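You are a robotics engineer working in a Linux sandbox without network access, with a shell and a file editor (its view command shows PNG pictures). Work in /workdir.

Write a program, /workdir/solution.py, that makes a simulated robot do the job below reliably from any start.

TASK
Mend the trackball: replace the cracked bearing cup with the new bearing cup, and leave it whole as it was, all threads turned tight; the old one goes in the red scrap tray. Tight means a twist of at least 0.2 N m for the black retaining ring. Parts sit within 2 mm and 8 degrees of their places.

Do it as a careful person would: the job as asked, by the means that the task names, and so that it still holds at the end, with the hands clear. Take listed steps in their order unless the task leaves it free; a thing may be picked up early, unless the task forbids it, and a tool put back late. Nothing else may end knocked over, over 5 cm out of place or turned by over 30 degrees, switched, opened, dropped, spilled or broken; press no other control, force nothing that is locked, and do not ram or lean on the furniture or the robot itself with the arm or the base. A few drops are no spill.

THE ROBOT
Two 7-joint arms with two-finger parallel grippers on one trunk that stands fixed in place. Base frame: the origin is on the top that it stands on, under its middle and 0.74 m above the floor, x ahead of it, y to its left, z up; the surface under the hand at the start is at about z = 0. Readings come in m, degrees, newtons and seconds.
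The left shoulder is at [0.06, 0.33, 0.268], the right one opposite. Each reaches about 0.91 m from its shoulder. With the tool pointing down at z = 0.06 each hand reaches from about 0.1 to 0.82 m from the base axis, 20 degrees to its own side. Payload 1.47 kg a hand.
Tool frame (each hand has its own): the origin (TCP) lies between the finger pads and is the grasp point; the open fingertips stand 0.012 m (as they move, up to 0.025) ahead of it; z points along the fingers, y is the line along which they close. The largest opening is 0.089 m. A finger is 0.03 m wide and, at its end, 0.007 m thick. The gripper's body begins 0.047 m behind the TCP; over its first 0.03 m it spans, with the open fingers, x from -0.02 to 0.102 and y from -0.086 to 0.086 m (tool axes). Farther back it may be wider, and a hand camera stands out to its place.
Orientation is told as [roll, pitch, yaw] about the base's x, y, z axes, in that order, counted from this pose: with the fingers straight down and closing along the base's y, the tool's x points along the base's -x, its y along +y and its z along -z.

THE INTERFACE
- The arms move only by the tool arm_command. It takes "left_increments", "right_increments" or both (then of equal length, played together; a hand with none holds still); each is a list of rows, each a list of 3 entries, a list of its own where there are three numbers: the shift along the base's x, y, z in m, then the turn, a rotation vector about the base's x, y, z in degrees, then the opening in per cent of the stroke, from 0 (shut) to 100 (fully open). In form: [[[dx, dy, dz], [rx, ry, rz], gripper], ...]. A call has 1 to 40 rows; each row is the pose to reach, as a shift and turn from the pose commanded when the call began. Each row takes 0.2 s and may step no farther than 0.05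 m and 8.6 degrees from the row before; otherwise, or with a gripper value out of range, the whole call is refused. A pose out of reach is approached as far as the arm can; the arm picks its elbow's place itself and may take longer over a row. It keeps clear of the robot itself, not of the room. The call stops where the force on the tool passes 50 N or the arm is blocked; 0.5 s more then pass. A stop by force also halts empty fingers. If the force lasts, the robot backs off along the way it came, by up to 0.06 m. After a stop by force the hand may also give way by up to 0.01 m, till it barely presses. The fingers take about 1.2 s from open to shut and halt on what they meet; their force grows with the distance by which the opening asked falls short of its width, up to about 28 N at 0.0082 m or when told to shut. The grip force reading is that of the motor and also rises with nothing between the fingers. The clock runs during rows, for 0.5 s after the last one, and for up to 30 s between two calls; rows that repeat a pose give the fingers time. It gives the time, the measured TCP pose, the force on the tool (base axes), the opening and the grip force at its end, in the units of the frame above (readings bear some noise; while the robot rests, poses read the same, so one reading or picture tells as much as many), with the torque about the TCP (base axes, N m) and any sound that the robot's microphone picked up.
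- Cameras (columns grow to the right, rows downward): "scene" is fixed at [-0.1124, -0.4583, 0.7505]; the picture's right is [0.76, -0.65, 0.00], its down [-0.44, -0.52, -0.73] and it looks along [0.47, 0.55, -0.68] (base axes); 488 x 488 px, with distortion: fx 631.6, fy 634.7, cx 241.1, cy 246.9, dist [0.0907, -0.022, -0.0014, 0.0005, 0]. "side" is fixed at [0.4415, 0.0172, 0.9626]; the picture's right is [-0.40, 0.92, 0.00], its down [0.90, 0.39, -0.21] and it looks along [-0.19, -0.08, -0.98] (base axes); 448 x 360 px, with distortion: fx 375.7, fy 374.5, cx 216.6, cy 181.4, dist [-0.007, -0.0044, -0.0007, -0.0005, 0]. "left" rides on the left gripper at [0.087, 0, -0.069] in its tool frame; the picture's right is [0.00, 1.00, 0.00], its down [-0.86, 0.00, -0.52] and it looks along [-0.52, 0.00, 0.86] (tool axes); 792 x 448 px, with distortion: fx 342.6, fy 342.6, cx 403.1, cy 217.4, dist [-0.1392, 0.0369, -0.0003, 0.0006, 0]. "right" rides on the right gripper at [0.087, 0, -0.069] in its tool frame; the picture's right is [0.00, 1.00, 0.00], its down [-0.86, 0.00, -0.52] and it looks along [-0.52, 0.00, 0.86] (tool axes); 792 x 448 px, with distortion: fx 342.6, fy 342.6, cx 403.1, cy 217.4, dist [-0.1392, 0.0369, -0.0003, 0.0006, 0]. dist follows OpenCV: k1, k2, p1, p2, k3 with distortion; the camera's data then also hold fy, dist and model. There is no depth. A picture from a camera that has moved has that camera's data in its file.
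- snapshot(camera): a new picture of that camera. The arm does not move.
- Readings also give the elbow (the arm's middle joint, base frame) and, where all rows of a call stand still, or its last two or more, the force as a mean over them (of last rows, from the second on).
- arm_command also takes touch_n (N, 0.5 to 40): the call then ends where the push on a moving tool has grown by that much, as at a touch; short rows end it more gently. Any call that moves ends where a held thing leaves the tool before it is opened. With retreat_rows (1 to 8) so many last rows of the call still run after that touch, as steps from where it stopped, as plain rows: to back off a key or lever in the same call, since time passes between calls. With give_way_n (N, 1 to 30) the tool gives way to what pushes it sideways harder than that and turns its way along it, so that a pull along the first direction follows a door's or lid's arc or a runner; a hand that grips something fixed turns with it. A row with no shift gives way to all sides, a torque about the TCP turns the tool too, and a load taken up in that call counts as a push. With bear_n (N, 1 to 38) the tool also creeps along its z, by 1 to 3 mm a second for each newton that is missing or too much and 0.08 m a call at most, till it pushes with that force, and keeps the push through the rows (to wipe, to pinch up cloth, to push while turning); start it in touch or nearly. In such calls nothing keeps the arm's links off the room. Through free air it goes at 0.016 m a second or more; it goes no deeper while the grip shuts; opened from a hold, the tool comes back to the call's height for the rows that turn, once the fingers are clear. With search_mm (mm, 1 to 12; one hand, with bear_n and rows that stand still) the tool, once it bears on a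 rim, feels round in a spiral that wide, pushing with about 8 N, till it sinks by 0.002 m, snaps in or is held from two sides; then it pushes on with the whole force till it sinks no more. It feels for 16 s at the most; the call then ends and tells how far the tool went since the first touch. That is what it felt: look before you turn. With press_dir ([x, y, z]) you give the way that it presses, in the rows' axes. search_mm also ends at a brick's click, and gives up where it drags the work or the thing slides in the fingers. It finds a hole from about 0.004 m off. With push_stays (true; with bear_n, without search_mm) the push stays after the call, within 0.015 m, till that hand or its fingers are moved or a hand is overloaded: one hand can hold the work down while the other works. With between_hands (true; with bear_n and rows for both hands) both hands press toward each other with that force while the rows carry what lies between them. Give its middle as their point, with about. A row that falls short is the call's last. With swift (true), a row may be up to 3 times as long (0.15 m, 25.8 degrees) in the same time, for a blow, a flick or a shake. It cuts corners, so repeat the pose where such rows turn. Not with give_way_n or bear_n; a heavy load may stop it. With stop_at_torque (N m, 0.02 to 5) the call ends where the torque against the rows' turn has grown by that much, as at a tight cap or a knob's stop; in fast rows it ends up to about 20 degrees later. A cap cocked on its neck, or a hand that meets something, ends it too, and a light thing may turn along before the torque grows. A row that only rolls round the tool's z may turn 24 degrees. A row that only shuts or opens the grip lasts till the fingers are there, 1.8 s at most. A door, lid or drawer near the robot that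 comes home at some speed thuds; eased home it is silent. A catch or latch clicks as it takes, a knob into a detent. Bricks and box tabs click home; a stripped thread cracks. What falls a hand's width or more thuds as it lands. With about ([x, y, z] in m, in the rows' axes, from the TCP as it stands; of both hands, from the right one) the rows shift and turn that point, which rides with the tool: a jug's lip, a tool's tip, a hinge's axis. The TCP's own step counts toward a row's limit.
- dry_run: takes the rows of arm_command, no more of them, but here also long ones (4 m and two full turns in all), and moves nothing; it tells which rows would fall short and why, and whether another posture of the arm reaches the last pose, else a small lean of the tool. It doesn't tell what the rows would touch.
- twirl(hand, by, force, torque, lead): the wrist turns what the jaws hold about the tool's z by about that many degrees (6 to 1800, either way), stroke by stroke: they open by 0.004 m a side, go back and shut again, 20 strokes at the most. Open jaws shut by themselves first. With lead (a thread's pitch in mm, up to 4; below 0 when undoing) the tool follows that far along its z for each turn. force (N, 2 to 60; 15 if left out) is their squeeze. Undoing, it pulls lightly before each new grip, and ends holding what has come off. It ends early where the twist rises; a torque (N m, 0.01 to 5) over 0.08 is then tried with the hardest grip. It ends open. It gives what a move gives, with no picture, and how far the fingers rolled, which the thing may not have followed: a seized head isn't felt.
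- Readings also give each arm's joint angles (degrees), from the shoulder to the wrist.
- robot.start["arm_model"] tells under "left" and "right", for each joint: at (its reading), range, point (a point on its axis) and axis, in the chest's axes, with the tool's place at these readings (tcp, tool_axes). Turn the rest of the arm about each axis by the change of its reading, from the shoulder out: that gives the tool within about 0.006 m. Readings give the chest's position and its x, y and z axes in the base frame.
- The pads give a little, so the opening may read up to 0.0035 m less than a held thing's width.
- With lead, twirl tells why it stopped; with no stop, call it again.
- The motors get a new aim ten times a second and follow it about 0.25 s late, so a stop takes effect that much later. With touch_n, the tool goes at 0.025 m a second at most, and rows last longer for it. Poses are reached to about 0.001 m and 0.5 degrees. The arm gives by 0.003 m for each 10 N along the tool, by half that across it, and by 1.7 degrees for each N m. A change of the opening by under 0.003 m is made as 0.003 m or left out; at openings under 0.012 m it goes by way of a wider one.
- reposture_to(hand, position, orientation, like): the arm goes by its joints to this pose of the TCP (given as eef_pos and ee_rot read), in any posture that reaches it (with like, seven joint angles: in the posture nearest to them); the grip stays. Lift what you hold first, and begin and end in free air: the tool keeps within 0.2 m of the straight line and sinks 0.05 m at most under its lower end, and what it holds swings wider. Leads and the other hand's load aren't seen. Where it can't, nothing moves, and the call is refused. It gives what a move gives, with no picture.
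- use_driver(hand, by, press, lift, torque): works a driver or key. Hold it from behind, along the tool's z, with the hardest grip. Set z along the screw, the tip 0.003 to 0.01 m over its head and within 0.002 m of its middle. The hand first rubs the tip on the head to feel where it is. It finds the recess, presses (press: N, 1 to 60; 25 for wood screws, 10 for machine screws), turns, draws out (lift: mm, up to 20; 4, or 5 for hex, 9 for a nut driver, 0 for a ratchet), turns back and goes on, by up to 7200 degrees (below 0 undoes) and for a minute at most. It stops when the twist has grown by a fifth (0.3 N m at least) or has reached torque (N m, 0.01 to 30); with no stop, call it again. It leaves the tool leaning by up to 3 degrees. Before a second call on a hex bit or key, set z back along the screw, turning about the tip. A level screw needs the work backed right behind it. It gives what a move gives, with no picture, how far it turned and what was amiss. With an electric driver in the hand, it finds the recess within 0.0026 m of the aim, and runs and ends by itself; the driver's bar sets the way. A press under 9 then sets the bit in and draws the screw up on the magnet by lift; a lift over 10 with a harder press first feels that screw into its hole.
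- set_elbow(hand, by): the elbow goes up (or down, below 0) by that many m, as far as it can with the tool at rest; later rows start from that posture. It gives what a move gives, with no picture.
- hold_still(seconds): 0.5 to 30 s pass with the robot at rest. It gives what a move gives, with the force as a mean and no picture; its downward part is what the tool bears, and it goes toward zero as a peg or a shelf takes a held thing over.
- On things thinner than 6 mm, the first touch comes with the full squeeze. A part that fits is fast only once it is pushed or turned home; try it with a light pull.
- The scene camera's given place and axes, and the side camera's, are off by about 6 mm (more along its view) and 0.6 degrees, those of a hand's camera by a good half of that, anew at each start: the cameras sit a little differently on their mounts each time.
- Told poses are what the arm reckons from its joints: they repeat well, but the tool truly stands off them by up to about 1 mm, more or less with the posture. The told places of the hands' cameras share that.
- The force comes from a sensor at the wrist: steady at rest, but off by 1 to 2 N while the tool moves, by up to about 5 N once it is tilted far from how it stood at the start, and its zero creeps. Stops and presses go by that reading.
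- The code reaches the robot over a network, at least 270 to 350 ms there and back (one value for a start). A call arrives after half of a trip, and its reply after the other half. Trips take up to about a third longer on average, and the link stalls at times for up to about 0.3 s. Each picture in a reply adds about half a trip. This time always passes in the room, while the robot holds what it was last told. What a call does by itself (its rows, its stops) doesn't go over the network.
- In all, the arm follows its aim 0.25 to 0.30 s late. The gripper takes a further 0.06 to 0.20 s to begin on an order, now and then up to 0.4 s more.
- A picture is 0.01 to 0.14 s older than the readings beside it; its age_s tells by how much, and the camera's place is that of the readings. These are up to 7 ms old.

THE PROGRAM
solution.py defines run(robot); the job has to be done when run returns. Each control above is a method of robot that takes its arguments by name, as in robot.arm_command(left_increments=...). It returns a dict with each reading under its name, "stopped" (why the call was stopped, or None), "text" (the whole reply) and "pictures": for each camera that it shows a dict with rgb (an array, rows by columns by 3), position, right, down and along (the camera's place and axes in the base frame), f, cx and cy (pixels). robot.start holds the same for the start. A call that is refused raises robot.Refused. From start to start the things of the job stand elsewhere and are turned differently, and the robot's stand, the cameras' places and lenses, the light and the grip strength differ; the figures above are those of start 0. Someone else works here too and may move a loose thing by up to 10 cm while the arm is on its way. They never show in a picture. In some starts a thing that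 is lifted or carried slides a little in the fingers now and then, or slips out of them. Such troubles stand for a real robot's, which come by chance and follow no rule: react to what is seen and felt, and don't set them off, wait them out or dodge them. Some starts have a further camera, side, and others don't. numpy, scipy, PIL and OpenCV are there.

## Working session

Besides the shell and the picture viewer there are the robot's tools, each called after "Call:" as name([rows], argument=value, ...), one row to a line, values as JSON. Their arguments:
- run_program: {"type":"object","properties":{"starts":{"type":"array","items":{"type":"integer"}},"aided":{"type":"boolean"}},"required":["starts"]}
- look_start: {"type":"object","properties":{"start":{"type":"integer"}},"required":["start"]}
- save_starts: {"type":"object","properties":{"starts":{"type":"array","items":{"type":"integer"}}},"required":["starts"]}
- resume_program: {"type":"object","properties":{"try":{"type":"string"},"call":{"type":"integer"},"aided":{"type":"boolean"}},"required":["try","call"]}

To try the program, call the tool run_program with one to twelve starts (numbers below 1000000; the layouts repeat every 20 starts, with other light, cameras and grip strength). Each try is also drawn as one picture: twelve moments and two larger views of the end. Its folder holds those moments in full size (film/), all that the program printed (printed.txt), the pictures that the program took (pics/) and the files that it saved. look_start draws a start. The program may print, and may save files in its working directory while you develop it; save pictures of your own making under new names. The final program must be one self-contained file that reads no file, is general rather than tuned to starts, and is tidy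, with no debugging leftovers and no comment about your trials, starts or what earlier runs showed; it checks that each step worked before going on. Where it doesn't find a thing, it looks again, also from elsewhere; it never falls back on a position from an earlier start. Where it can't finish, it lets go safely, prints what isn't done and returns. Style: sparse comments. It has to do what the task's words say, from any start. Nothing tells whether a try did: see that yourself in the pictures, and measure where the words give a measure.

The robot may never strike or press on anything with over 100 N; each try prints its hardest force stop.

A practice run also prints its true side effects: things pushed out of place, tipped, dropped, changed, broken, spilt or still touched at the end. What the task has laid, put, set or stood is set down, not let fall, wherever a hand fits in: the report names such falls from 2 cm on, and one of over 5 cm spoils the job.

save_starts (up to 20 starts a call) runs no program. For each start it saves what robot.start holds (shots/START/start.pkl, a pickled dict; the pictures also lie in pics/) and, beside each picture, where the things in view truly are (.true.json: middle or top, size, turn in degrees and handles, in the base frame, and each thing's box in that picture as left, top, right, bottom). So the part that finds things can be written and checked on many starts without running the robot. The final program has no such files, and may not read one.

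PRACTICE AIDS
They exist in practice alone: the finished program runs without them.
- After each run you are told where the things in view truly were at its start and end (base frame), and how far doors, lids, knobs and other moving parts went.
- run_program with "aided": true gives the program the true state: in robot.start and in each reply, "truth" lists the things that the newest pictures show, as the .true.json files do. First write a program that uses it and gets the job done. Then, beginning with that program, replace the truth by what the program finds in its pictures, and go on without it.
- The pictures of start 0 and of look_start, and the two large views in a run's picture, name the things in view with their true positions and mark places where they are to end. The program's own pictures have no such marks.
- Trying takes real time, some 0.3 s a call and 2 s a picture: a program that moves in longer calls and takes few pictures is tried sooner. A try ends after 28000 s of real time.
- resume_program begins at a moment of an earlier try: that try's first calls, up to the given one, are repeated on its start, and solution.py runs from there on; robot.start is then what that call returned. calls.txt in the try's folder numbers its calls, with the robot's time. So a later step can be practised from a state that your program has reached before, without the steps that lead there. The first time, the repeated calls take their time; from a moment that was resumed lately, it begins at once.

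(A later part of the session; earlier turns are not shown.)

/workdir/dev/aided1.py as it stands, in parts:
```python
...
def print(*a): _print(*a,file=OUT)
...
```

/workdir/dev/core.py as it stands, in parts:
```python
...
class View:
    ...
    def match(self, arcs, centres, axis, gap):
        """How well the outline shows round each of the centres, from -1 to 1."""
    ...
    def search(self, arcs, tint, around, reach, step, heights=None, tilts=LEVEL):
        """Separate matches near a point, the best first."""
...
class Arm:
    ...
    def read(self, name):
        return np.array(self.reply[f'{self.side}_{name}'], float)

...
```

```bash
cd /workdir; f(){ cut -c1-200 $1 | sed -e 's/arm_c  //' -e 's/, /,/g' -e 's/ J\[.*\]//'; }; f runs/016_start30/out.txt | sed -n '/fit_new_cup/,/put_ball_back/p' | grep -v DRY
```

```text
> fit_new_cup
  #120 t199.5 p[0.2807,0.2007,0.0998] r[0.0,-0.1,0.3] F[0.1,-0.4,0.2] w0.05 g0.0
  #121 SNAP
> find new cup
  #123 t202.6 p[0.3564,-0.0183,0.1005] r[-0.2,-0.1,-0.3] F[0.0,0.0,0.0] w0.05 g0.0
  #124 SNAP
= locate new cup -> Pose([0.3214,-0.0182,0.0205] tilt [-0.0,0.0] q 0.87)
= find new cup -> Pose([0.3214,-0.0182,0.0205] tilt [-0.0,0.0] q 0.87)
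= bead_angle -> -52.58
> grasp new cup Pose([0.3214,-0.0182,0.0205] tilt [-0.0,0.0] q 0.87)
  #126 t205.3 p[0.3206,-0.0178,0.0724] r[-0.2,0.0,0.1] F[0.2,0.0,0.6] w0.05 g0.0
  #127 t206.5 p[0.3226,-0.0174,0.0735] r[-0.2,0.0,0.1] F[0.4,0.0,0.5] w0.05 g0.1
  #128 t207.9 p[0.3216,-0.0189,0.0722] r[-0.2,0.0,0.1] F[0.1,-0.5,0.2] w0.05 g0.0
  #129 t209.2 p[0.3209,-0.0182,0.0734] r[-0.2,0.0,0.1] F[0.3,-0.3,0.4] w0.05 g0.1
  #130 arm_c {'touch_n': 5} t211.3 p[0.3211,-0.0182,0.0481] r[-0.2,0.0,0.1] F[0.1,0.2,0.2] w0.05 g0.0
  #131 t213.1 p[0.3208,-0.0184,0.0483] r[0.2,0.1,0.1] F[0.3,-0.1,0.6] w0.0416 g26.9
> press_home [-37.32,82.68]
> set_down [0.245,0.2007,0.0345] [-37.32,82.68]
  #132 t214.8 p[0.3203,-0.0178,0.09] r[0.2,0.1,0.1] F[0.0,0.0,0.0] w0.0416 g27.0
  #134 t217.7 p[0.2452,0.2003,0.0901] r[0.1,0.0,-37.1] F[0.0,0.0,0.5] w0.0416 g27.3
  #135 t218.9 p[0.2454,0.2009,0.0798] r[0.0,0.0,-37.0] F[0.2,-0.1,0.2] w0.0416 g27.3
  #136 t220.2 p[0.2455,0.2008,0.0798] r[0.0,0.0,-37.0] F[0.2,-0.1,0.3] w0.0416 g27.2
  #137 t221.4 p[0.2449,0.1998,0.0798] r[0.0,0.0,-37.0] F[-0.1,-0.1,0.1] w0.0416 g27.2
  #138 t222.7 p[0.2447,0.2014,0.0805] r[0.0,0.0,-37.0] F[0.2,0.1,-0.2] w0.0416 g27.3
  #139 arm_c {'touch_n': 3} t224.2 p[0.2449,0.2014,0.0732] r[0.0,-0.1,-37.0] F[-0.5,-1.1,0.6] w0.0416 g27.1 stopped in row 1 (right hand): the force on the tool 
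= set_down -> 0.0112
  #140 arm_c {'bear_n': 6} t226.0 p[0.2449,0.2014,0.073] r[0.1,-0.1,-37.0] F[-1.3,-4.4,6.3] w0.0416 g26.7
= press_home -> 0.011
!!! Setback the new cup does not go in
> recover
> park
> set_down [0.3354,0.0326,0.0205]
  #141 t227.6 p[0.2446,0.2012,0.087] r[0.1,0.0,-37.0] F[-0.2,0.2,-0.2] w0.0416 g26.8
  #143 t230.4 p[0.3359,0.0323,0.0902] r[-0.2,-0.1,-0.4] F[-0.4,-0.2,0.4] w0.0416 g27.3
  #144 t231.8 p[0.3349,0.0331,0.066] r[-0.2,-0.1,-0.4] F[0.2,-0.2,0.3] w0.0416 g26.3
  #145 t233.0 p[0.336,0.0324,0.066] r[-0.2,-0.1,-0.4] F[0.1,-0.4,0.1] w0.0416 g27.3
  #146 t234.3 p[0.335,0.0334,0.066] r[-0.2,-0.1,-0.4] F[0.1,-0.3,0.2] w0.0416 g27.4
  #147 t235.5 p[0.3351,0.0317,0.0657] r[-0.2,-0.1,-0.4] F[0.1,-0.4,0.5] w0.0416 g27.4
  #148 arm_c {'touch_n': 3} t237.4 p[0.3345,0.0319,0.0484] r[-0.3,-0.1,-0.4] F[-0.4,-0.5,1.5] w0.0416 g27.5 stopped in row 1 (right hand): the force on the tool 
= set_down -> 0.0004
  #149 t238.9 p[0.3349,0.0318,0.0483] r[-0.2,-0.1,-0.4] F[-0.1,0.3,0.4] w0.0508 g0.0
  #150 t240.5 p[0.3351,0.0315,0.1001] r[-0.2,-0.1,-0.4] F[-0.3,0.1,0.3] w0.0508 g0.1
  #152 t242.0 p[0.3711,0.0326,0.0995] r[0.1,0.3,0.1] F[0.0,-0.2,0.2] w0.0508 g0.0
  #153 SNAP new=([0.335,0.032,0.021],-53.0,0)
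= locate new cup -> Pose([0.3349,0.0326,0.0205] tilt [-0.0,-0.0] q 0.86)
= park -> Pose([0.3349,0.0326,0.0205] tilt [-0.0,-0.0] q 0.86)
> fit_new_cup
  #155 t245.4 p[0.2785,0.2016,0.0999] r[0.0,-0.3,0.1] F[-0.1,-0.1,0.2] w0.0508 g0.0
  #156 SNAP
> find new cup
  #158 t248.4 p[0.3705,0.0315,0.0999] r[0.1,0.2,0.2] F[-0.1,-0.5,0.1] w0.0508 g0.1
  #159 SNAP
= locate new cup -> Pose([0.3351,0.0327,0.0205] tilt [-0.0,0.0] q 0.88)
= find new cup -> Pose([0.3351,0.0327,0.0205] tilt [-0.0,0.0] q 0.88)
= bead_angle -> -52.97
> grasp new cup Pose([0.3351,0.0327,0.0205] tilt [-0.0,0.0] q 0.88)
  #161 t251.3 p[0.3352,0.0334,0.0735] r[-0.1,0.0,-0.1] F[-0.2,-0.1,0.4] w0.0508 g0.1
  #162 t252.6 p[0.3355,0.0333,0.0735] r[-0.1,0.0,-0.1] F[0.0,-0.1,0.3] w0.0508 g0.1
  #163 t253.8 p[0.3347,0.0324,0.0722] r[-0.1,0.0,-0.1] F[0.0,-0.1,0.3] w0.0508 g0.0
  #164 t255.0 p[0.3355,0.0317,0.0734] r[-0.1,0.0,-0.1] F[0.2,0.0,0.0] w0.0508 g0.0
  #165 arm_c {'touch_n': 5} t257.1 p[0.3353,0.0321,0.0473] r[-0.1,0.1,-0.1] F[0.0,0.0,0.5] w0.0508 g0.1
  #166 t258.4 p[0.3348,0.0328,0.0487] r[-0.1,0.0,-0.1] F[0.1,-0.1,0.7] w0.0508 g0.1
  #167 t260.2 p[0.3349,0.0329,0.0487] r[-0.1,0.0,-0.1] F[-0.1,0.2,0.6] w0.0416 g26.9
> press_home [-37.13,82.87]
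> set_down [0.2451,0.2008,0.0345] [-37.13,82.87]
  #168 t261.8 p[0.3351,0.033,0.0899] r[-0.1,0.0,-0.1] F[-0.1,-0.1,0.3] w0.0416 g27.6
  #170 t264.6 p[0.2454,0.2011,0.0898] r[0.2,0.0,-37.2] F[-0.2,0.0,0.0] w0.0416 g27.1
  #171 t265.8 p[0.2444,0.2003,0.0796] r[-0.3,0.0,-37.1] F[0.0,0.0,0.2] w0.0416 g26.8
  #172 t267.1 p[0.2452,0.2013,0.0807] r[-0.2,0.0,-37.1] F[-0.2,0.4,0.0] w0.0416 g27.0
  #173 t268.3 p[0.2458,0.1999,0.0795] r[-0.2,0.0,-37.1] F[-0.1,-0.2,-0.1] w0.0416 g27.5
  #174 t269.6 p[0.2447,0.2009,0.0807] r[-0.2,0.0,-37.1] F[-0.1,-0.1,0.1] w0.0416 g27.3
  #175 arm_c {'touch_n': 3} t271.1 p[0.2448,0.2015,0.0733] r[-0.2,0.0,-37.1] F[0.1,-0.3,0.2] w0.0416 g27.1 stopped in row 1 (right hand): the force on the tool c
= set_down -> 0.0113
  #176 arm_c {'bear_n': 6} t272.9 p[0.2451,0.201,0.0704] r[-0.3,0.1,-37.2] F[0.2,-0.5,-0.1] w0.0416 g27.4
= press_home -> 0.0084
!!! Setback the new cup does not go in
> recover
> park
> set_down [0.3354,0.0326,0.0205]
  #177 t274.6 p[0.245,0.2005,0.0902] r[-0.2,0.0,-37.2] F[-0.3,-0.3,-0.1] w0.0416 g26.8
  #179 t277.3 p[0.3353,0.0336,0.0896] r[0.2,0.1,0.0] F[-0.1,0.0,-0.1] w0.0416 g26.5
  #180 t278.7 p[0.3353,0.0318,0.0659] r[-0.1,-0.3,-0.1] F[0.2,-0.2,0.0] w0.0416 g26.8
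  #181 t280.0 p[0.3353,0.0336,0.0663] r[-0.1,-0.3,-0.1] F[-0.2,-0.3,0.1] w0.0416 g26.9
  #182 t281.2 p[0.3354,0.0319,0.066] r[-0.1,-0.3,-0.1] F[0.1,-0.1,0.3] w0.0416 g26.7
  #183 t282.5 p[0.3354,0.0334,0.066] r[-0.1,-0.3,-0.1] F[0.2,-0.4,0.3] w0.0416 g27.0
  #184 arm_c {'touch_n': 3} t284.4 p[0.3347,0.0327,0.0485] r[-0.2,-0.3,-0.1] F[-0.3,-0.7,1.7] w0.0416 g26.9 stopped in row 1 (right hand): the force on the tool 
= set_down -> 0.0005
  #185 t286.0 p[0.3346,0.0327,0.0484] r[-0.2,-0.3,-0.1] F[-0.2,-0.1,0.4] w0.0508 g0.0
  #186 t287.6 p[0.3354,0.0332,0.0998] r[-0.2,-0.3,-0.1] F[-0.1,-0.6,0.3] w0.0508 g0.0
  #188 t289.2 p[0.3707,0.0315,0.0996] r[0.1,0.1,-0.2] F[-0.3,0.0,0.3] w0.0508 g0.0
  #189 SNAP new=([0.335,0.033,0.021],-53.0,0)
= locate new cup -> Pose([0.3354,0.0331,0.0205] tilt [-0.0,0.0] q 0.87)
= park -> Pose([0.3354,0.0331,0.0205] tilt [-0.0,0.0] q 0.87)
> fit_new_cup
  #191 t292.6 p[0.2792,0.2023,0.1009] r[-0.2,0.2,0.4] F[-0.1,-0.2,0.4] w0.0508 g0.0
  #192 SNAP
> find new cup
  #194 t295.6 p[0.3707,0.0326,0.0994] r[0.1,-0.3,-0.2] F[-0.3,-0.1,0.3] w0.0508 g0.1
  #195 SNAP
= locate new cup -> Pose([0.3353,0.0332,0.0205] tilt [-0.0,0.0] q 0.84)
= find new cup -> Pose([0.3353,0.0332,0.0205] tilt [-0.0,0.0] q 0.84)
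= bead_angle -> -52.3
> grasp new cup Pose([0.3353,0.0332,0.0205] tilt [-0.0,0.0] q 0.84)
  #197 t298.5 p[0.335,0.0327,0.0734] r[0.2,0.3,-0.1] F[-0.3,-0.2,0.3] w0.0508 g0.0
  #198 t299.7 p[0.3361,0.0338,0.0725] r[0.3,0.3,-0.1] F[-0.3,0.1,0.2] w0.0508 g0.1
  #199 t301.0 p[0.3353,0.0327,0.0734] r[0.2,0.3,-0.1] F[-0.1,-0.4,0.6] w0.0508 g0.0
  #200 t302.2 p[0.3344,0.0333,0.0734] r[0.3,0.3,-0.1] F[0.1,-0.3,0.4] w0.0508 g0.1
  #201 arm_c {'touch_n': 5} t304.3 p[0.335,0.0333,0.0473] r[0.2,0.3,-0.1] F[0.1,-0.1,0.7] w0.0508 g0.1
  #202 t306.1 p[0.335,0.0333,0.0475] r[0.2,0.2,-0.1] F[0.0,-0.2,1.0] w0.0416 g27.7
> press_home [-37.8,82.2]
> set_down [0.2453,0.2009,0.0345] [-37.8,82.2]
  #203 t307.7 p[0.3348,0.033,0.0901] r[0.2,0.2,-0.1] F[-0.5,-0.3,-0.1] w0.0416 g26.9
  #205 t310.5 p[0.2455,0.2012,0.09] r[0.1,-0.2,-37.7] F[-0.6,-0.3,0.7] w0.0416 g26.7
  #206 t311.7 p[0.2451,0.2009,0.0795] r[-0.4,0.4,-37.6] F[-0.1,-0.3,0.0] w0.0416 g27.5
  #207 arm_c {'touch_n': 3} t313.7 p[0.2451,0.2011,0.0615] r[-0.3,0.3,-37.6] F[-0.1,-0.5,0.8] w0.0416 g27.1 stopped in row 1 (right hand): the force on the tool 
= set_down -> -0.0005
  #208 arm_c {'bear_n': 6} t315.5 p[0.2451,0.2012,0.0613] r[-0.3,0.3,-37.6] F[-0.9,-3.6,6.4] w0.0416 g27.3
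= press_home -> -0.0007
  #209 t317.3 p[0.2451,0.2011,0.0614] r[-0.3,0.3,-37.6] F[-0.2,-0.1,0.1] w0.0508 g0.0
  #210 t318.8 p[0.2454,0.2012,0.0973] r[-0.3,0.3,-37.6] F[-0.4,-0.1,0.5] w0.0508 g0.1
  #212 t321.1 p[0.2801,0.2007,0.1002] r[0.1,0.0,-0.1] F[-0.3,-0.3,0.3] w0.0508 g0.1
  #213 SNAP new=([0.245,0.201,0.035],-90.0,0)
= locate new cup -> Pose([0.2454,0.2017,0.0345] tilt [-0.0,-0.0] q 0.73)
> put_ball_back
```

```bash
cd /workdir; cat > dev/an1.py <<'EOF'
import re,glob,sys,numpy as np
pat=sys.argv[1:] or ['runs/01[456]_start*']
for p in pat:
  for d in sorted(glob.glob(p)):
    L=open(d+'/out.txt').read().split('\n')
    seen={};ev=[];held=set()
    ws=[];part=None
    for l in L:
        m=re.match(r'> grasp (\w+)',l)
        if m: part={'retaining':'ring','ball':'ball','cracked':'old','new':'new'}[m.group(1)]; held.add(part)
        if 'SNAP' in l:
            for n,c,y,t in re.findall(r'(\w+)=\(\[([^\]]*)\], ([-\d.]+), ([-\d.]+)\)',l):
                c=np.array(eval(c))
                if n in seen and n not in held and np.linalg.norm(c-seen[n])>0.004: ev.append(f'{n} moved {seen[n]}->{c} at {l.split()[0]}')
                if float(t)>10 and n!='ball': ev.append(f'{n} tilt {t} at {l.split()[0]}')
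                seen[n]=c; held.discard(n)
        if l.startswith('!!!'): ev.append(l[4:])
    print(d,ev)
EOF
python3 dev/an1.py
cat > dev/an2.py <<'EOF'
import re,glob,numpy as np
C=[];D=[];LW=[]
for d in sorted(glob.glob('runs/01[56]_start*')):
    L=open(d+'/out.txt').read().split('\n')
    t=None;prev=None
    for l in L:
        m=re.match(r'> (grasp|set_down) .*?\[([^\]]*)\]',l)
        if m: t=np.array(eval(m.group(2)))[:2];prev=None;continue
        m=re.search(r'arm_c.*p\[([^\]]*)\]',l)
        if not m or t is None: continue
        p=np.array(eval(m.group(1)))
        if prev is not None and np.linalg.norm(prev[:2]-t)<0.003:
            if 'touch' in l: LW.append(np.r_[prev[:2]-t,p[:2]-t]); t=None; continue
            if abs(p[2]-prev[2])<0.003: C.append(t-prev[:2]);D.append(p[:2]-prev[:2])
        prev=p
C,D,LW=1e3*np.array(C),1e3*np.array(D),1e3*np.array(LW)
for k in (0,1):
    print('axis',k,len(C),np.polyfit(C[:,k],D[:,k],1),'res',np.std(D[:,k]-np.polyval(np.polyfit(C[:,k],D[:,k],1),C[:,k])))
    for lo,hi in ((0,.15),(.15,.35),(.35,.6),(.6,.9),(.9,3)):
        s=(abs(C[:,k])>=lo)&(abs(C[:,k])<hi); print('  ',lo,hi,s.sum(),np.mean(abs(C[s,k])).round(2),np.mean(D[s,k]*np.sign(C[s,k])).round(2),np.std(D[s,k]*np.sign(C[s,k])).round(2))
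    print(' lower: before sd',LW[:,k].std().round(2),'after',LW[:,2+k].mean().round(2),LW[:,2+k].std().round(2),np.polyfit(LW[:,k],LW[:,2+k],1))
print(np.percentile(np.linalg.norm(LW[:,2:],axis=1),[50,90,99]))
EOF
python3 dev/an2.py
```

```text
runs/014_start0 []
runs/014_start7 []
runs/015_start21 []
runs/015_start22 []
runs/015_start23 []
runs/015_start24 []
runs/015_start25 []
runs/015_start26 ['new tilt 25 at #6']
runs/015_start28 []
runs/015_start29 []
runs/015_start30 ['Setback a place is out of reach', 'Setback a place is out of reach', 'Setback a place is out of reach', 'Setback a place is out of reach', 'Setback a place is out of reach', 'Unfinished a place is out of reach', 'Setback a place is out of reach']
runs/015_start31 []
runs/015_start32 []
runs/015_start33 []
runs/016_start27 ['Setback a place is out of reach', 'Setback a place is out of reach', 'Setback a place is out of reach', 'Setback a place is out of reach', 'Setback a place is out of reach', 'Unfinished a place is out of reach']
runs/016_start30 ['Setback the new cup does not go in', 'Setback the new cup does not go in']
runs/016_start34 ['Setback the new cup does not go in']
runs/016_start35 []
runs/016_start36 []
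runs/016_start37 []
runs/016_start38 ['ring moved [ 0.287 -0.015  0.023]->[ 0.258 -0.005  0.023] at #123']
runs/016_start39 []
runs/016_start40 []
runs/016_start41 []
runs/016_start42 []
runs/016_start43 []
axis 0 550 [1.44533161 0.07004746] res 0.40599739925040373
   0 0.15 90 0.06 0.02 0.26
   0.15 0.35 154 0.25 0.39 0.41
   0.35 0.6 174 0.47 0.66 0.47
   0.6 0.9 90 0.72 1.02 0.44
   0.9 3 42 1.06 1.57 0.36
 lower: before sd 0.37 after 0.01 0.44 [0.54376524 0.05169008]
axis 1 550 [1.46630189 0.05203179] res 0.4204916548579831
   0 0.15 90 0.07 0.11 0.35
   0.15 0.35 143 0.26 0.38 0.43
   0.35 0.6 166 0.48 0.7 0.48
   0.6 0.9 120 0.73 1.09 0.43
   0.9 3 31 1.02 1.42 0.29
 lower: before sd 0.38 after 0.02 0.42 [0.47773752 0.01954663]
[0.5        0.92195445 1.30837652]
```

```bash
cd /workdir; cat > solution.py <<'EOF'
def show(r):
    print(r['time_s'], r['right_eef_pos'], r['right_ee_rot'], r['right_contact_force'], r['right_width'], [l for l in r['text'].split('\n') if not l.startswith(('left_','right_','chest','time_s'))])
def run(robot):
    show(robot.start)
    r=robot.arm_command(right_increments=[[[0,0,0],[0,0,0],0]]*3,bear_n=8,search_mm=4); show(r)
    r=robot.arm_command(right_increments=[[[0,0,0],[0,0,0],0]]*5,bear_n=6); show(r)
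    r=robot.arm_command(right_increments=[[[0,0,0],[0,0,0],57]]*2); show(r)
    r=robot.arm_command(right_increments=[[[0,0,0.02],[0,0,0],57],[[0,0,0.04],[0,0,0],57]]); show(r)
EOF
grep -n "" runs/016_start30/calls.txt | sed -n '138,141p'; f(){ cut -c1-200 $1 | sed -e 's/arm_c  //' -e 's/, /,/g' -e 's/ J\[.*\]//'; }; f runs/016_start34/out.txt | sed -n '/grasp new/,/recover/p' | head -22
```

```text
138:138 222.7 s arm_command
139:139 224.2 s arm_command
140:140 226.0 s arm_command
141:141 227.6 s arm_command
> grasp new cup Pose([0.3894,0.1076,0.0205] tilt [-0.0,0.0] q 0.86)
  #119 t207.6 p[0.3893,0.1071,0.0728] r[0.0,0.0,0.0] F[-0.1,-0.1,-0.1] w0.05 g0.0
  #120 t208.9 p[0.3894,0.1073,0.0729] r[0.0,0.0,0.0] F[-0.1,-0.3,0.0] w0.05 g0.0
  #121 arm_c {'touch_n': 5} t211.0 p[0.3893,0.1075,0.0482] r[0.0,0.0,0.0] F[-0.4,-0.3,-0.1] w0.05 g0.1
  #122 t212.9 p[0.3892,0.1076,0.0485] r[0.0,0.0,0.0] F[-0.4,-0.4,0.2] w0.0414 g26.9
> press_home [4.673,124.7]
> set_down [0.2941,0.1017,0.0345] [4.673,124.7]
  #123 t214.6 p[0.3892,0.1077,0.0903] r[0.0,0.0,0.0] F[-0.3,-0.2,-0.3] w0.0414 g27.2
  #125 t216.8 p[0.2938,0.1016,0.0897] r[0.1,-0.1,4.7] F[-0.4,-0.2,-0.5] w0.0414 g27.7
  #126 t218.2 p[0.2944,0.1017,0.0798] r[0.1,0.0,4.7] F[-0.4,0.1,-0.5] w0.0414 g26.6
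  #127 arm_c {'touch_n': 3} t219.7 p[0.2948,0.1019,0.0733] r[0.1,0.0,4.7] F[-0.4,-0.7,0.0] w0.0414 g26.8 stopped in row 1 (right hand): the force on the tool ch
= set_down -> 0.0113
  #128 arm_c {'bear_n': 6} t221.6 p[0.2947,0.1018,0.0731] r[0.1,-0.1,4.7] F[-1.5,-3.1,4.1] w0.0414 g27.5
= press_home -> 0.0111
!!! Setback the new cup does not go in
> recover
> grasp new cup Pose([0.3375,-0.0114,0.0205] tilt [-0.0,0.0] q 0.87)
  #146 t243.7 p[0.3366,-0.0109,0.0732] r[0.0,-0.3,0.0] F[-0.1,0.1,0.1] w0.0507 g0.0
  #147 t245.0 p[0.3378,-0.0111,0.0732] r[0.0,-0.3,0.0] F[0.0,0.1,-0.1] w0.0507 g0.0
  #148 t246.3 p[0.3377,-0.0122,0.0733] r[0.0,-0.3,0.0] F[-0.3,0.2,-0.1] w0.0507 g0.1
  #149 t247.6 p[0.3375,-0.0109,0.0724] r[0.0,-0.3,0.0] F[-0.1,-0.1,-0.4] w0.0507 g0.0
  #150 arm_c {'touch_n': 5} t249.6 p[0.3372,-0.0113,0.0477] r[0.0,-0.3,0.0] F[0.0,-0.2,-0.1] w0.0507 g0.0
```

Call:
resume_program(try="runs/016_start30", call=139, aided=true)

```text
start 30: the program ran to its end; ended at 232 s after 4 calls; force stops 0; side effects: none; picture: runs/017_start30/film.png
truly, at the start (base frame, m): new bearing cup middle [0.321, -0.019, 0.021], turned -53.0 degrees; red ball middle [0.245, 0.2, 0.049], turned -90.0 degrees; black retaining ring middle [0.245, 0.2, 0.043], turned -90.0 degrees; scrap tray top [0.2, -0.005, 0.014], turned -90.0 degrees; leaflet middle [0.54, 0.223, 0.133], turned -91.0 degrees; red scrap tray middle [0.2, -0.005, 0.019], turned -90.0 degrees; trackball housing middle [0.245, 0.2, 0.024], turned -90.0 degrees; blue kit board middle [0.255, 0.2, 0.009], turned -90.0 degrees
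truly, at the end (base frame, m): new bearing cup middle [0.245, 0.2, 0.035], turned -90.0 degrees; red ball middle [0.285, 0.325, 0.029], turned -89.0 degrees; black retaining ring middle [0.287, 0.087, 0.023], turned 90.0 degrees; cracked bearing cup middle [0.201, -0.005, 0.025], turned -89.0 degrees; scrap tray top [0.2, -0.005, 0.014], turned -90.0 degrees; trackball housing middle [0.245, 0.2, 0.024], turned -89.0 degrees; blue kit board middle [0.255, 0.2, 0.009], turned -90.0 degrees; red scrap tray middle [0.2, -0.005, 0.019], turned -90.0 degrees; leaflet middle [0.54, 0.223, 0.133], turned -91.0 degrees
224.2 [0.2449, 0.2014, 0.0731] [0.0, -0.1, -37.0] [-0.5, -1.1, 0.6] 0.0416 ["right joints allow a turn about the tool's z of: [280.0, -140.0]", "stopped in row 1 (right hand): the force on the tool changed by as much as was asked; the commanded pose now lies on the row's line, as far along as the tool got"]
227.3 [0.2446, 0.1997, 0.0625] [0.1, 0.0, -37.1] [-0.1, 0.3, 1.4] 0.0416 ["right joints allow a turn about the tool's z of: [280.0, -140.0]", 'the right tool went since the first touch: [-0.0001, -0.0019, -0.0108]', 'stopped in row 3 (right hand): it sank and bears again, or is held from two sides; the commanded pose is now the measured one']
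229.2 [0.2447, 0.2, 0.0624] [0.0, -0.1, -37.0] [-0.8, -2.0, 6.7] 0.0416 ["right joints allow a turn about the tool's z of: [280.0, -140.0]"]
231.0 [0.2448, 0.1999, 0.0624] [0.1, 0.0, -37.1] [0.0, 0.1, 0.7] 0.0508 ["right joints allow a turn about the tool's z of: [280.0, -140.0]"]
232.3 [0.2448, 0.1997, 0.0996] [0.1, 0.0, -37.1] [-0.2, 0.5, 0.3] 0.0508 ["right joints allow a turn about the tool's z of: [250.0, -140.0]"]
```

```bash
cd /workdir; for d in runs/014_start* runs/015_start* runs/016_start*; do echo $d $(grep -E "^= (set_down|press_home)" $d/out.txt | sed -e 's/= set_down -> /s/' -e 's/= press_home -> /P/' | tr '\n' ' ') $(grep twirl $d/out.txt | grep -oE "fingers rolled: [-0-9.]+ strokes: [0-9]+" | awk '{print $3"/"$5}'); done
```

```text
runs/014_start0 s0 s0.0001 s0.0005 s0 P0 s-1.388e-17 s0.0041 P0.0041 -570.0/4 548.0/5
runs/014_start7 s0.0001 s0 s-0.0005 s0.0004 P0.0004 s0.0008 s0.0038 P0.0038 -570.0/4 539.0/5
runs/015_start21 s0.0008 s-0.0008 s0.0005 s0.0059 P0.0002 s0.005 s0.0032 P0.0032 -590.0/4 528.0/5
runs/015_start22 s0.0002 s-0.0005 s0.0005 s0.0102 P-0.0008 s0.0007 s0.0044 P0.0043 -570.0/4 539.0/5
runs/015_start23 s0.0011 s-0.0002 s0.0005 s0 P-0.0001 s0.0006 s0.0037 P0.0037 -620.0/4 548.0/5
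runs/015_start24 s0.0001 s-0.0005 s0.0008 s0 P-0.0001 s0.0006 s0.0043 P0.0043 -620.0/4 542.0/5
runs/015_start25 s0.001 s0.0005 s-0.0004 s0.0098 P-0.0008 s-1.388e-17 s0.0039 P0.0039 -590.0/4 539.0/5
runs/015_start26 s0.0008 s0 s-0.0006 s0.0061 s0.01 P-0.0006 s0.0004 s0.0045 P0.0045 -570.0/4 548.0/5
runs/015_start28 s0.0002 s-0.0006 s0.0004 s0.0102 P-0.0007 s0.0015 s0.0042 P0.0042 -580.0/4 536.0/10
runs/015_start29 s0.0009 s-0.0002 s0.0002 s0.0001 P0 s0.0008 s0.0042 P0.0041 -570.0/4 541.0/5
runs/015_start30
runs/015_start31 s0.0014 s0.0007 s0.0004 s0.0002 P0.0001 s0.0003 s0.0032 P0.0032 -620.0/4 538.0/5
runs/015_start32 s0.0004 s0.001 s0.0002 s0.0104 P0.0008 s-0.0006 s0.0039 P0.0039 -620.0/4 534.0/5
runs/015_start33 s-0.0001 s-0.0001 s0.0003 s0.0001 P0.0001 s0.0003 s0.0046 P0.0045 -570.0/4 550.0/5
runs/016_start27 s0.0005 s-0.0005 s-0.0003 s-0.0003 s-0.0009 s-0.0001 s0.0001 -570.0/4
runs/016_start30 s0.0001 s-0.0006 s0.0002 s0.0112 P0.011 s0.0004 s0.0113 P0.0084 s0.0005 s-0.0005 P-0.0007 s-1.388e-17 s0.0044 P0.0044 -620.0/4 533.0/5
runs/016_start34 s0.0013 s0.0007 s0.0002 s0.0113 P0.0111 s0 s-0.0001 P0.0001 s-0.0003 s0.0028 P0.0027 -620.0/4 554.0/5
runs/016_start35 s0.0013 s-0.0008 s-0.0001 s0.0003 P0.0001 s-0.0003 s0.0036 P0.0036 -570.0/4 546.0/5
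runs/016_start36 s0.0013 s-0.0009 s-0.0001 s0.0006 P0.0005 s-0.0007 s0.0044 P0.0044 -590.0/4 527.0/5
runs/016_start37 s-0.0015 s-0.0005 s0.0008 s0.0108 P0.0007 s0.0004 s0.0035 P0.0035 -560.0/4 540.0/5
runs/016_start38 s0 s-0.0054 s0.0003 s-0.0009 P-0.0009 s-1.388e-17 s0.0033 P0.0033 -620.0/4 527.0/5
runs/016_start39 s-0.0008 s-0.0004 s0.0001 s-0.0007 P-0.0007 s0.0003 s0.0038 P0.0038 -620.0/4 533.0/5
runs/016_start40 s-0.0007 s-0.0009 s0.001 s0.0001 P0.0001 s0.0001 s0.0039 P0.0038 -570.0/4 539.0/5
runs/016_start41 s0.0002 s-0.0002 s-0.0001 s0.0003 P0.0002 s0.0006 s0.0046 P0.0046 -620.0/4 528.0/10
runs/016_start42 s-0.0003 s-0.0005 s0.0003 s-0.0004 P-0.0005 s0.0011 s0.0046 P0.0045 -570.0/4 537.0/5
runs/016_start43 s0.0001 s-0.0002 s-0.0002 s0.0101 P-0.0002 s-0.0006 s0.0034 P0.0033 -620.0/4 537.0/5
```

```bash
cd /workdir; f(){ cut -c1-170 $1 | sed -e 's/arm_c  //' -e 's/, /,/g' -e 's/ J\[.*\]//'; }; f runs/016_start38/out.txt | sed -n '/grasp ball/,/= park/p' | head -24; echo; f runs/015_start21/out.txt | sed -n '/put_ball_back/,/screw_ring/p'; echo; f runs/016_start38/out.txt | sed -n '/screw_ring/,/press_home/p'
```

```text
> grasp ball Pose([0.2462,0.0995,0.049] tilt [0.0,0.0] q 0.62)
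  #67 t139.3 p[0.2462,0.0992,0.0965] r[0.0,-0.4,-0.1] F[0.4,-0.1,-0.3] w0.0432 g0.0
  #68 t140.6 p[0.2466,0.1004,0.0954] r[0.0,-0.3,-0.1] F[0.4,-0.1,-0.3] w0.0432 g0.1
  #69 t141.8 p[0.2456,0.0997,0.0955] r[0.0,-0.3,-0.1] F[0.4,-0.2,-0.3] w0.0432 g0.1
  #70 t143.1 p[0.2466,0.0994,0.0953] r[0.0,-0.3,-0.1] F[0.1,-0.1,-0.3] w0.0432 g0.0
  #71 arm_c {'touch_n': 5} t145.2 p[0.2457,0.0988,0.0701] r[0.0,-0.3,-0.1] F[0.3,-0.2,-0.5] w0.0432 g0.1
  #72 t146.5 p[0.2465,0.0999,0.07] r[0.0,-0.3,-0.1] F[0.1,-0.3,-0.5] w0.0432 g0.1
  #73 t147.8 p[0.2469,0.0999,0.0713] r[0.0,-0.3,-0.1] F[0.0,-0.4,-0.4] w0.0432 g0.1
  #74 t149.1 p[0.2456,0.0992,0.0701] r[0.0,-0.3,-0.1] F[0.3,-0.1,-0.3] w0.0432 g0.0
  #75 t150.8 p[0.2456,0.0991,0.0701] r[0.0,-0.3,-0.1] F[0.5,-0.5,-0.4] w0.034 g25.3
> park
> set_down [0.2856,0.2244,0.029]
  #76 t152.2 p[0.2459,0.0987,0.0907] r[0.0,-0.3,-0.2] F[0.2,-0.4,-0.5] w0.0336 g24.4
  #78 t154.7 p[0.2852,0.2242,0.0901] r[-0.1,-0.2,-0.1] F[0.1,-0.4,-0.6] w0.0336 g24.8
  #79 t156.2 p[0.2857,0.225,0.0691] r[-0.1,0.3,-0.1] F[0.3,-0.4,-0.6] w0.0336 g24.9
  #80 t157.4 p[0.2858,0.2239,0.0687] r[0.0,0.3,-0.1] F[0.4,-0.3,-0.6] w0.0336 g25.0
  #81 t158.7 p[0.2856,0.2249,0.0686] r[-0.1,0.3,-0.1] F[0.3,-0.2,-0.7] w0.0336 g25.0
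  #82 t160.0 p[0.2856,0.2239,0.0686] r[0.0,0.3,-0.1] F[0.3,-0.3,-0.4] w0.0336 g25.6
  #83 arm_c {'touch_n': 3} t162.2 p[0.2862,0.2248,0.0451] r[-0.1,0.3,-0.1] F[0.1,-0.6,0.3] w0.0336 g24.4 stopped in row 1 (right han
= set_down -> -0.0054
  #84 t163.9 p[0.2861,0.2248,0.0451] r[-0.1,0.3,-0.1] F[0.3,-0.2,-0.2] w0.0432 g0.0
  #85 t165.6 p[0.2855,0.2242,0.1007] r[0.2,0.2,0.0] F[0.2,-0.2,-0.4] w0.0432 g0.0
  #87 t167.2 p[0.321,0.2237,0.0992] r[0.2,0.2,0.0] F[0.3,-0.4,-0.2] w0.0432 g0.0
  #88 SNAP ball=([0.285,0.225,0.029],-89.0,1) old=([0.245,0.099,0.035],-89.0,0)

> put_ball_back
> find ball
  #100 t205.4 p[0.3192,0.2239,0.0996] r[0.0,0.0,-0.2] F[0.2,-0.3,-0.9] w0.0512 g0.1
  #101 SNAP
= locate ball -> Pose([0.2842,0.2245,0.029] tilt [0.0,0.0] q 1.00)
= find ball -> Pose([0.2842,0.2245,0.029] tilt [0.0,0.0] q 1.00)
= bead_angle -> 0
> grasp ball Pose([0.2842,0.2245,0.029] tilt [0.0,0.0] q 1.00)
  #102 t207.5 p[0.2845,0.225,0.0756] r[0.1,-0.1,0.2] F[0.0,-0.1,-0.8] w0.0432 g0.0
  #103 t208.8 p[0.2838,0.2242,0.0757] r[0.1,-0.1,0.2] F[0.0,0.0,-0.7] w0.0432 g0.1
  #104 t210.0 p[0.2845,0.2253,0.0754] r[0.1,-0.1,0.2] F[-0.1,-0.4,-1.0] w0.0432 g0.0
  #105 t211.2 p[0.2837,0.2242,0.0756] r[0.1,-0.1,0.2] F[0.0,-0.1,-0.9] w0.0432 g0.0
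  #106 arm_c {'touch_n': 5} t213.3 p[0.2837,0.2242,0.0505] r[0.1,-0.1,0.2] F[-0.2,-0.4,-0.8] w0.0432 g0.0
  #107 t214.6 p[0.2843,0.2246,0.0507] r[0.1,-0.1,0.2] F[-0.2,-0.2,-0.7] w0.0432 g0.0
  #108 t216.4 p[0.2842,0.2246,0.0505] r[0.1,-0.1,0.2] F[0.0,-0.2,-0.6] w0.034 g24.5
> set_down [0.244,0.0994,0.049]
  #109 t218.0 p[0.2849,0.2238,0.0906] r[0.1,-0.1,0.2] F[0.0,-0.3,-1.1] w0.034 g24.6
  #110 t220.1 p[0.2437,0.0996,0.0902] r[0.1,-0.1,0.1] F[-0.1,-0.1,-1.1] w0.0328 g25.0
  #111 t221.3 p[0.2437,0.1001,0.089] r[0.1,-0.1,0.2] F[0.1,-0.3,-1.1] w0.0328 g24.8
  #112 t222.5 p[0.2445,0.0992,0.0878] r[0.1,-0.1,0.2] F[0.0,-0.4,-0.9] w0.0328 g24.9
  #113 t223.9 p[0.2444,0.0992,0.089] r[0.1,-0.1,0.1] F[0.1,-0.3,-0.9] w0.0328 g24.9
  #114 t225.1 p[0.243,0.0991,0.0886] r[0.1,-0.1,0.2] F[0.0,-0.5,-1.0] w0.0328 g25.2
  #115 arm_c {'touch_n': 3} t226.8 p[0.2435,0.0992,0.0755] r[0.1,-0.1,0.2] F[0.2,-0.2,-0.2] w0.0328 g24.8 stopped in row 1 (right h
= set_down -> 0.005
  #116 t228.3 p[0.2437,0.0992,0.0752] r[0.1,-0.1,0.2] F[-0.1,-0.2,-1.0] w0.0424 g0.0
  #117 t229.5 p[0.2428,0.0991,0.1004] r[-0.1,0.1,0.2] F[-0.1,-0.3,-0.8] w0.0424 g0.1
  #118 t230.8 p[0.2798,0.0997,0.0993] r[-0.1,0.2,-0.2] F[-0.2,-0.3,-1.0] w0.0424 g0.0
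  #119 SNAP new=([0.244,0.1,0.035],-84.0,0) ball=([0.244,0.1,0.049],-91.0,4)
= locate ball -> Pose([0.2447,0.0991,0.049] tilt [0.0,0.0] q 0.72)
> screw_ring_on

> screw_ring_on
> find retaining ring
  #165 t269.5 p[0.3227,-0.0141,0.1005] r[-0.3,-0.1,0.1] F[-0.1,-0.5,-0.2] w0.0424 g0.0
  #166 SNAP
= locate retaining ring -> Pose([0.2577,-0.0056,0.023] tilt [-0.0,-0.0] q 0.83)
  #168 t272.4 p[0.2922,-0.0057,0.0996] r[0.2,0.0,0.0] F[0.1,-0.5,-0.1] w0.0424 g0.0
  #169 SNAP
= locate retaining ring -> Pose([0.258,-0.0057,0.023] tilt [-0.0,-0.0] q 0.89)
= find retaining ring -> Pose([0.258,-0.0057,0.023] tilt [-0.0,-0.0] q 0.89)
= bead_angle -> 0
> grasp retaining ring Pose([0.258,-0.0057,0.023] tilt [-0.0,-0.0] q 0.89)
  #171 t276.5 p[0.2579,-0.0055,0.0608] r[-0.2,0.2,-60.0] F[0.1,-0.4,-0.1] w0.0704 g0.0
  #172 arm_c {'touch_n': 5} t278.6 p[0.2579,-0.0052,0.0365] r[-0.2,0.2,-60.0] F[0.0,-0.6,-0.1] w0.0704 g0.0
  #173 t279.9 p[0.2579,-0.0061,0.0353] r[-0.2,0.2,-60.0] F[0.1,-0.6,-0.2] w0.0704 g0.1
  #174 t282.1 p[0.2579,-0.006,0.0355] r[-0.1,0.2,-60.0] F[0.2,-0.8,0.0] w0.058 g24.6
> press_home
```

```bash
cd /workdir; cat > dev/an3.py <<'EOF'
import re,glob,numpy as np
E={}
for d in sorted(glob.glob('runs/01[56]_start*')):
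    L=open(d+'/out.txt').read().split('\n')
    t=None;k=0
    for l in L:
        m=re.match(r'> (grasp|set_down) .*?\[([^\]]*)\]',l)
        if m: t=np.array(eval(m.group(2)))[:2];k=0;kind=m.group(1);continue
        m=re.search(r'arm_c.*p\[([^\]]*)\]',l)
        if not m or t is None: continue
        p=np.array(eval(m.group(1)))
        if 'touch' in l: t=None; continue
        if np.linalg.norm(p[:2]-t)<0.003:
            E.setdefault((kind,k),[]).append(1e3*(p[:2]-t)); k+=1
for k in sorted(E): print(k,len(E[k]),np.mean(E[k],0).round(2),np.std(E[k],0).round(2))
EOF
python3 dev/an3.py; cat dev/data.py; ls runs/012_start10 | head -60
```

```text
('grasp', 0) 143 [-0.06 -0.  ] [0.45 0.42]
('grasp', 1) 102 [0.2  0.13] [0.44 0.46]
('grasp', 2) 80 [-0.02  0.01] [0.48 0.48]
('grasp', 3) 69 [-0.16  0.02] [0.47 0.52]
('set_down', 0) 151 [0.06 0.  ] [0.37 0.43]
('set_down', 1) 151 [-0.17 -0.05] [0.46 0.46]
('set_down', 2) 107 [0.18 0.17] [0.45 0.42]
('set_down', 3) 90 [ 0.08 -0.11] [0.4  0.53]
('set_down', 4) 76 [-0.06 -0.02] [0.49 0.47]
import json,cv2,numpy as np,glob
RUNS=['010_start6','012_start17','012_start14','012_start9','012_start7','012_start10','012_start12','010_start7','010_start10']
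def load(run):
    out=[]
    for e in json.load(open(f'/workdir/runs/{run}/log.json')):
        p={k:(np.array(v) if isinstance(v,list) else v) for k,v in e['cam'].items()}
        p['rgb']=cv2.imread(f'/workdir/runs/{run}/{e["name"]}.png')[:,:,::-1].copy()
        e['pic']=p; out.append(e)
    return out
calls.txt
film
film.png
k00_survey0.png
k01_survey.png
k02_cal.png
log.json
out.txt
pics
printed.txt
solution.py
```

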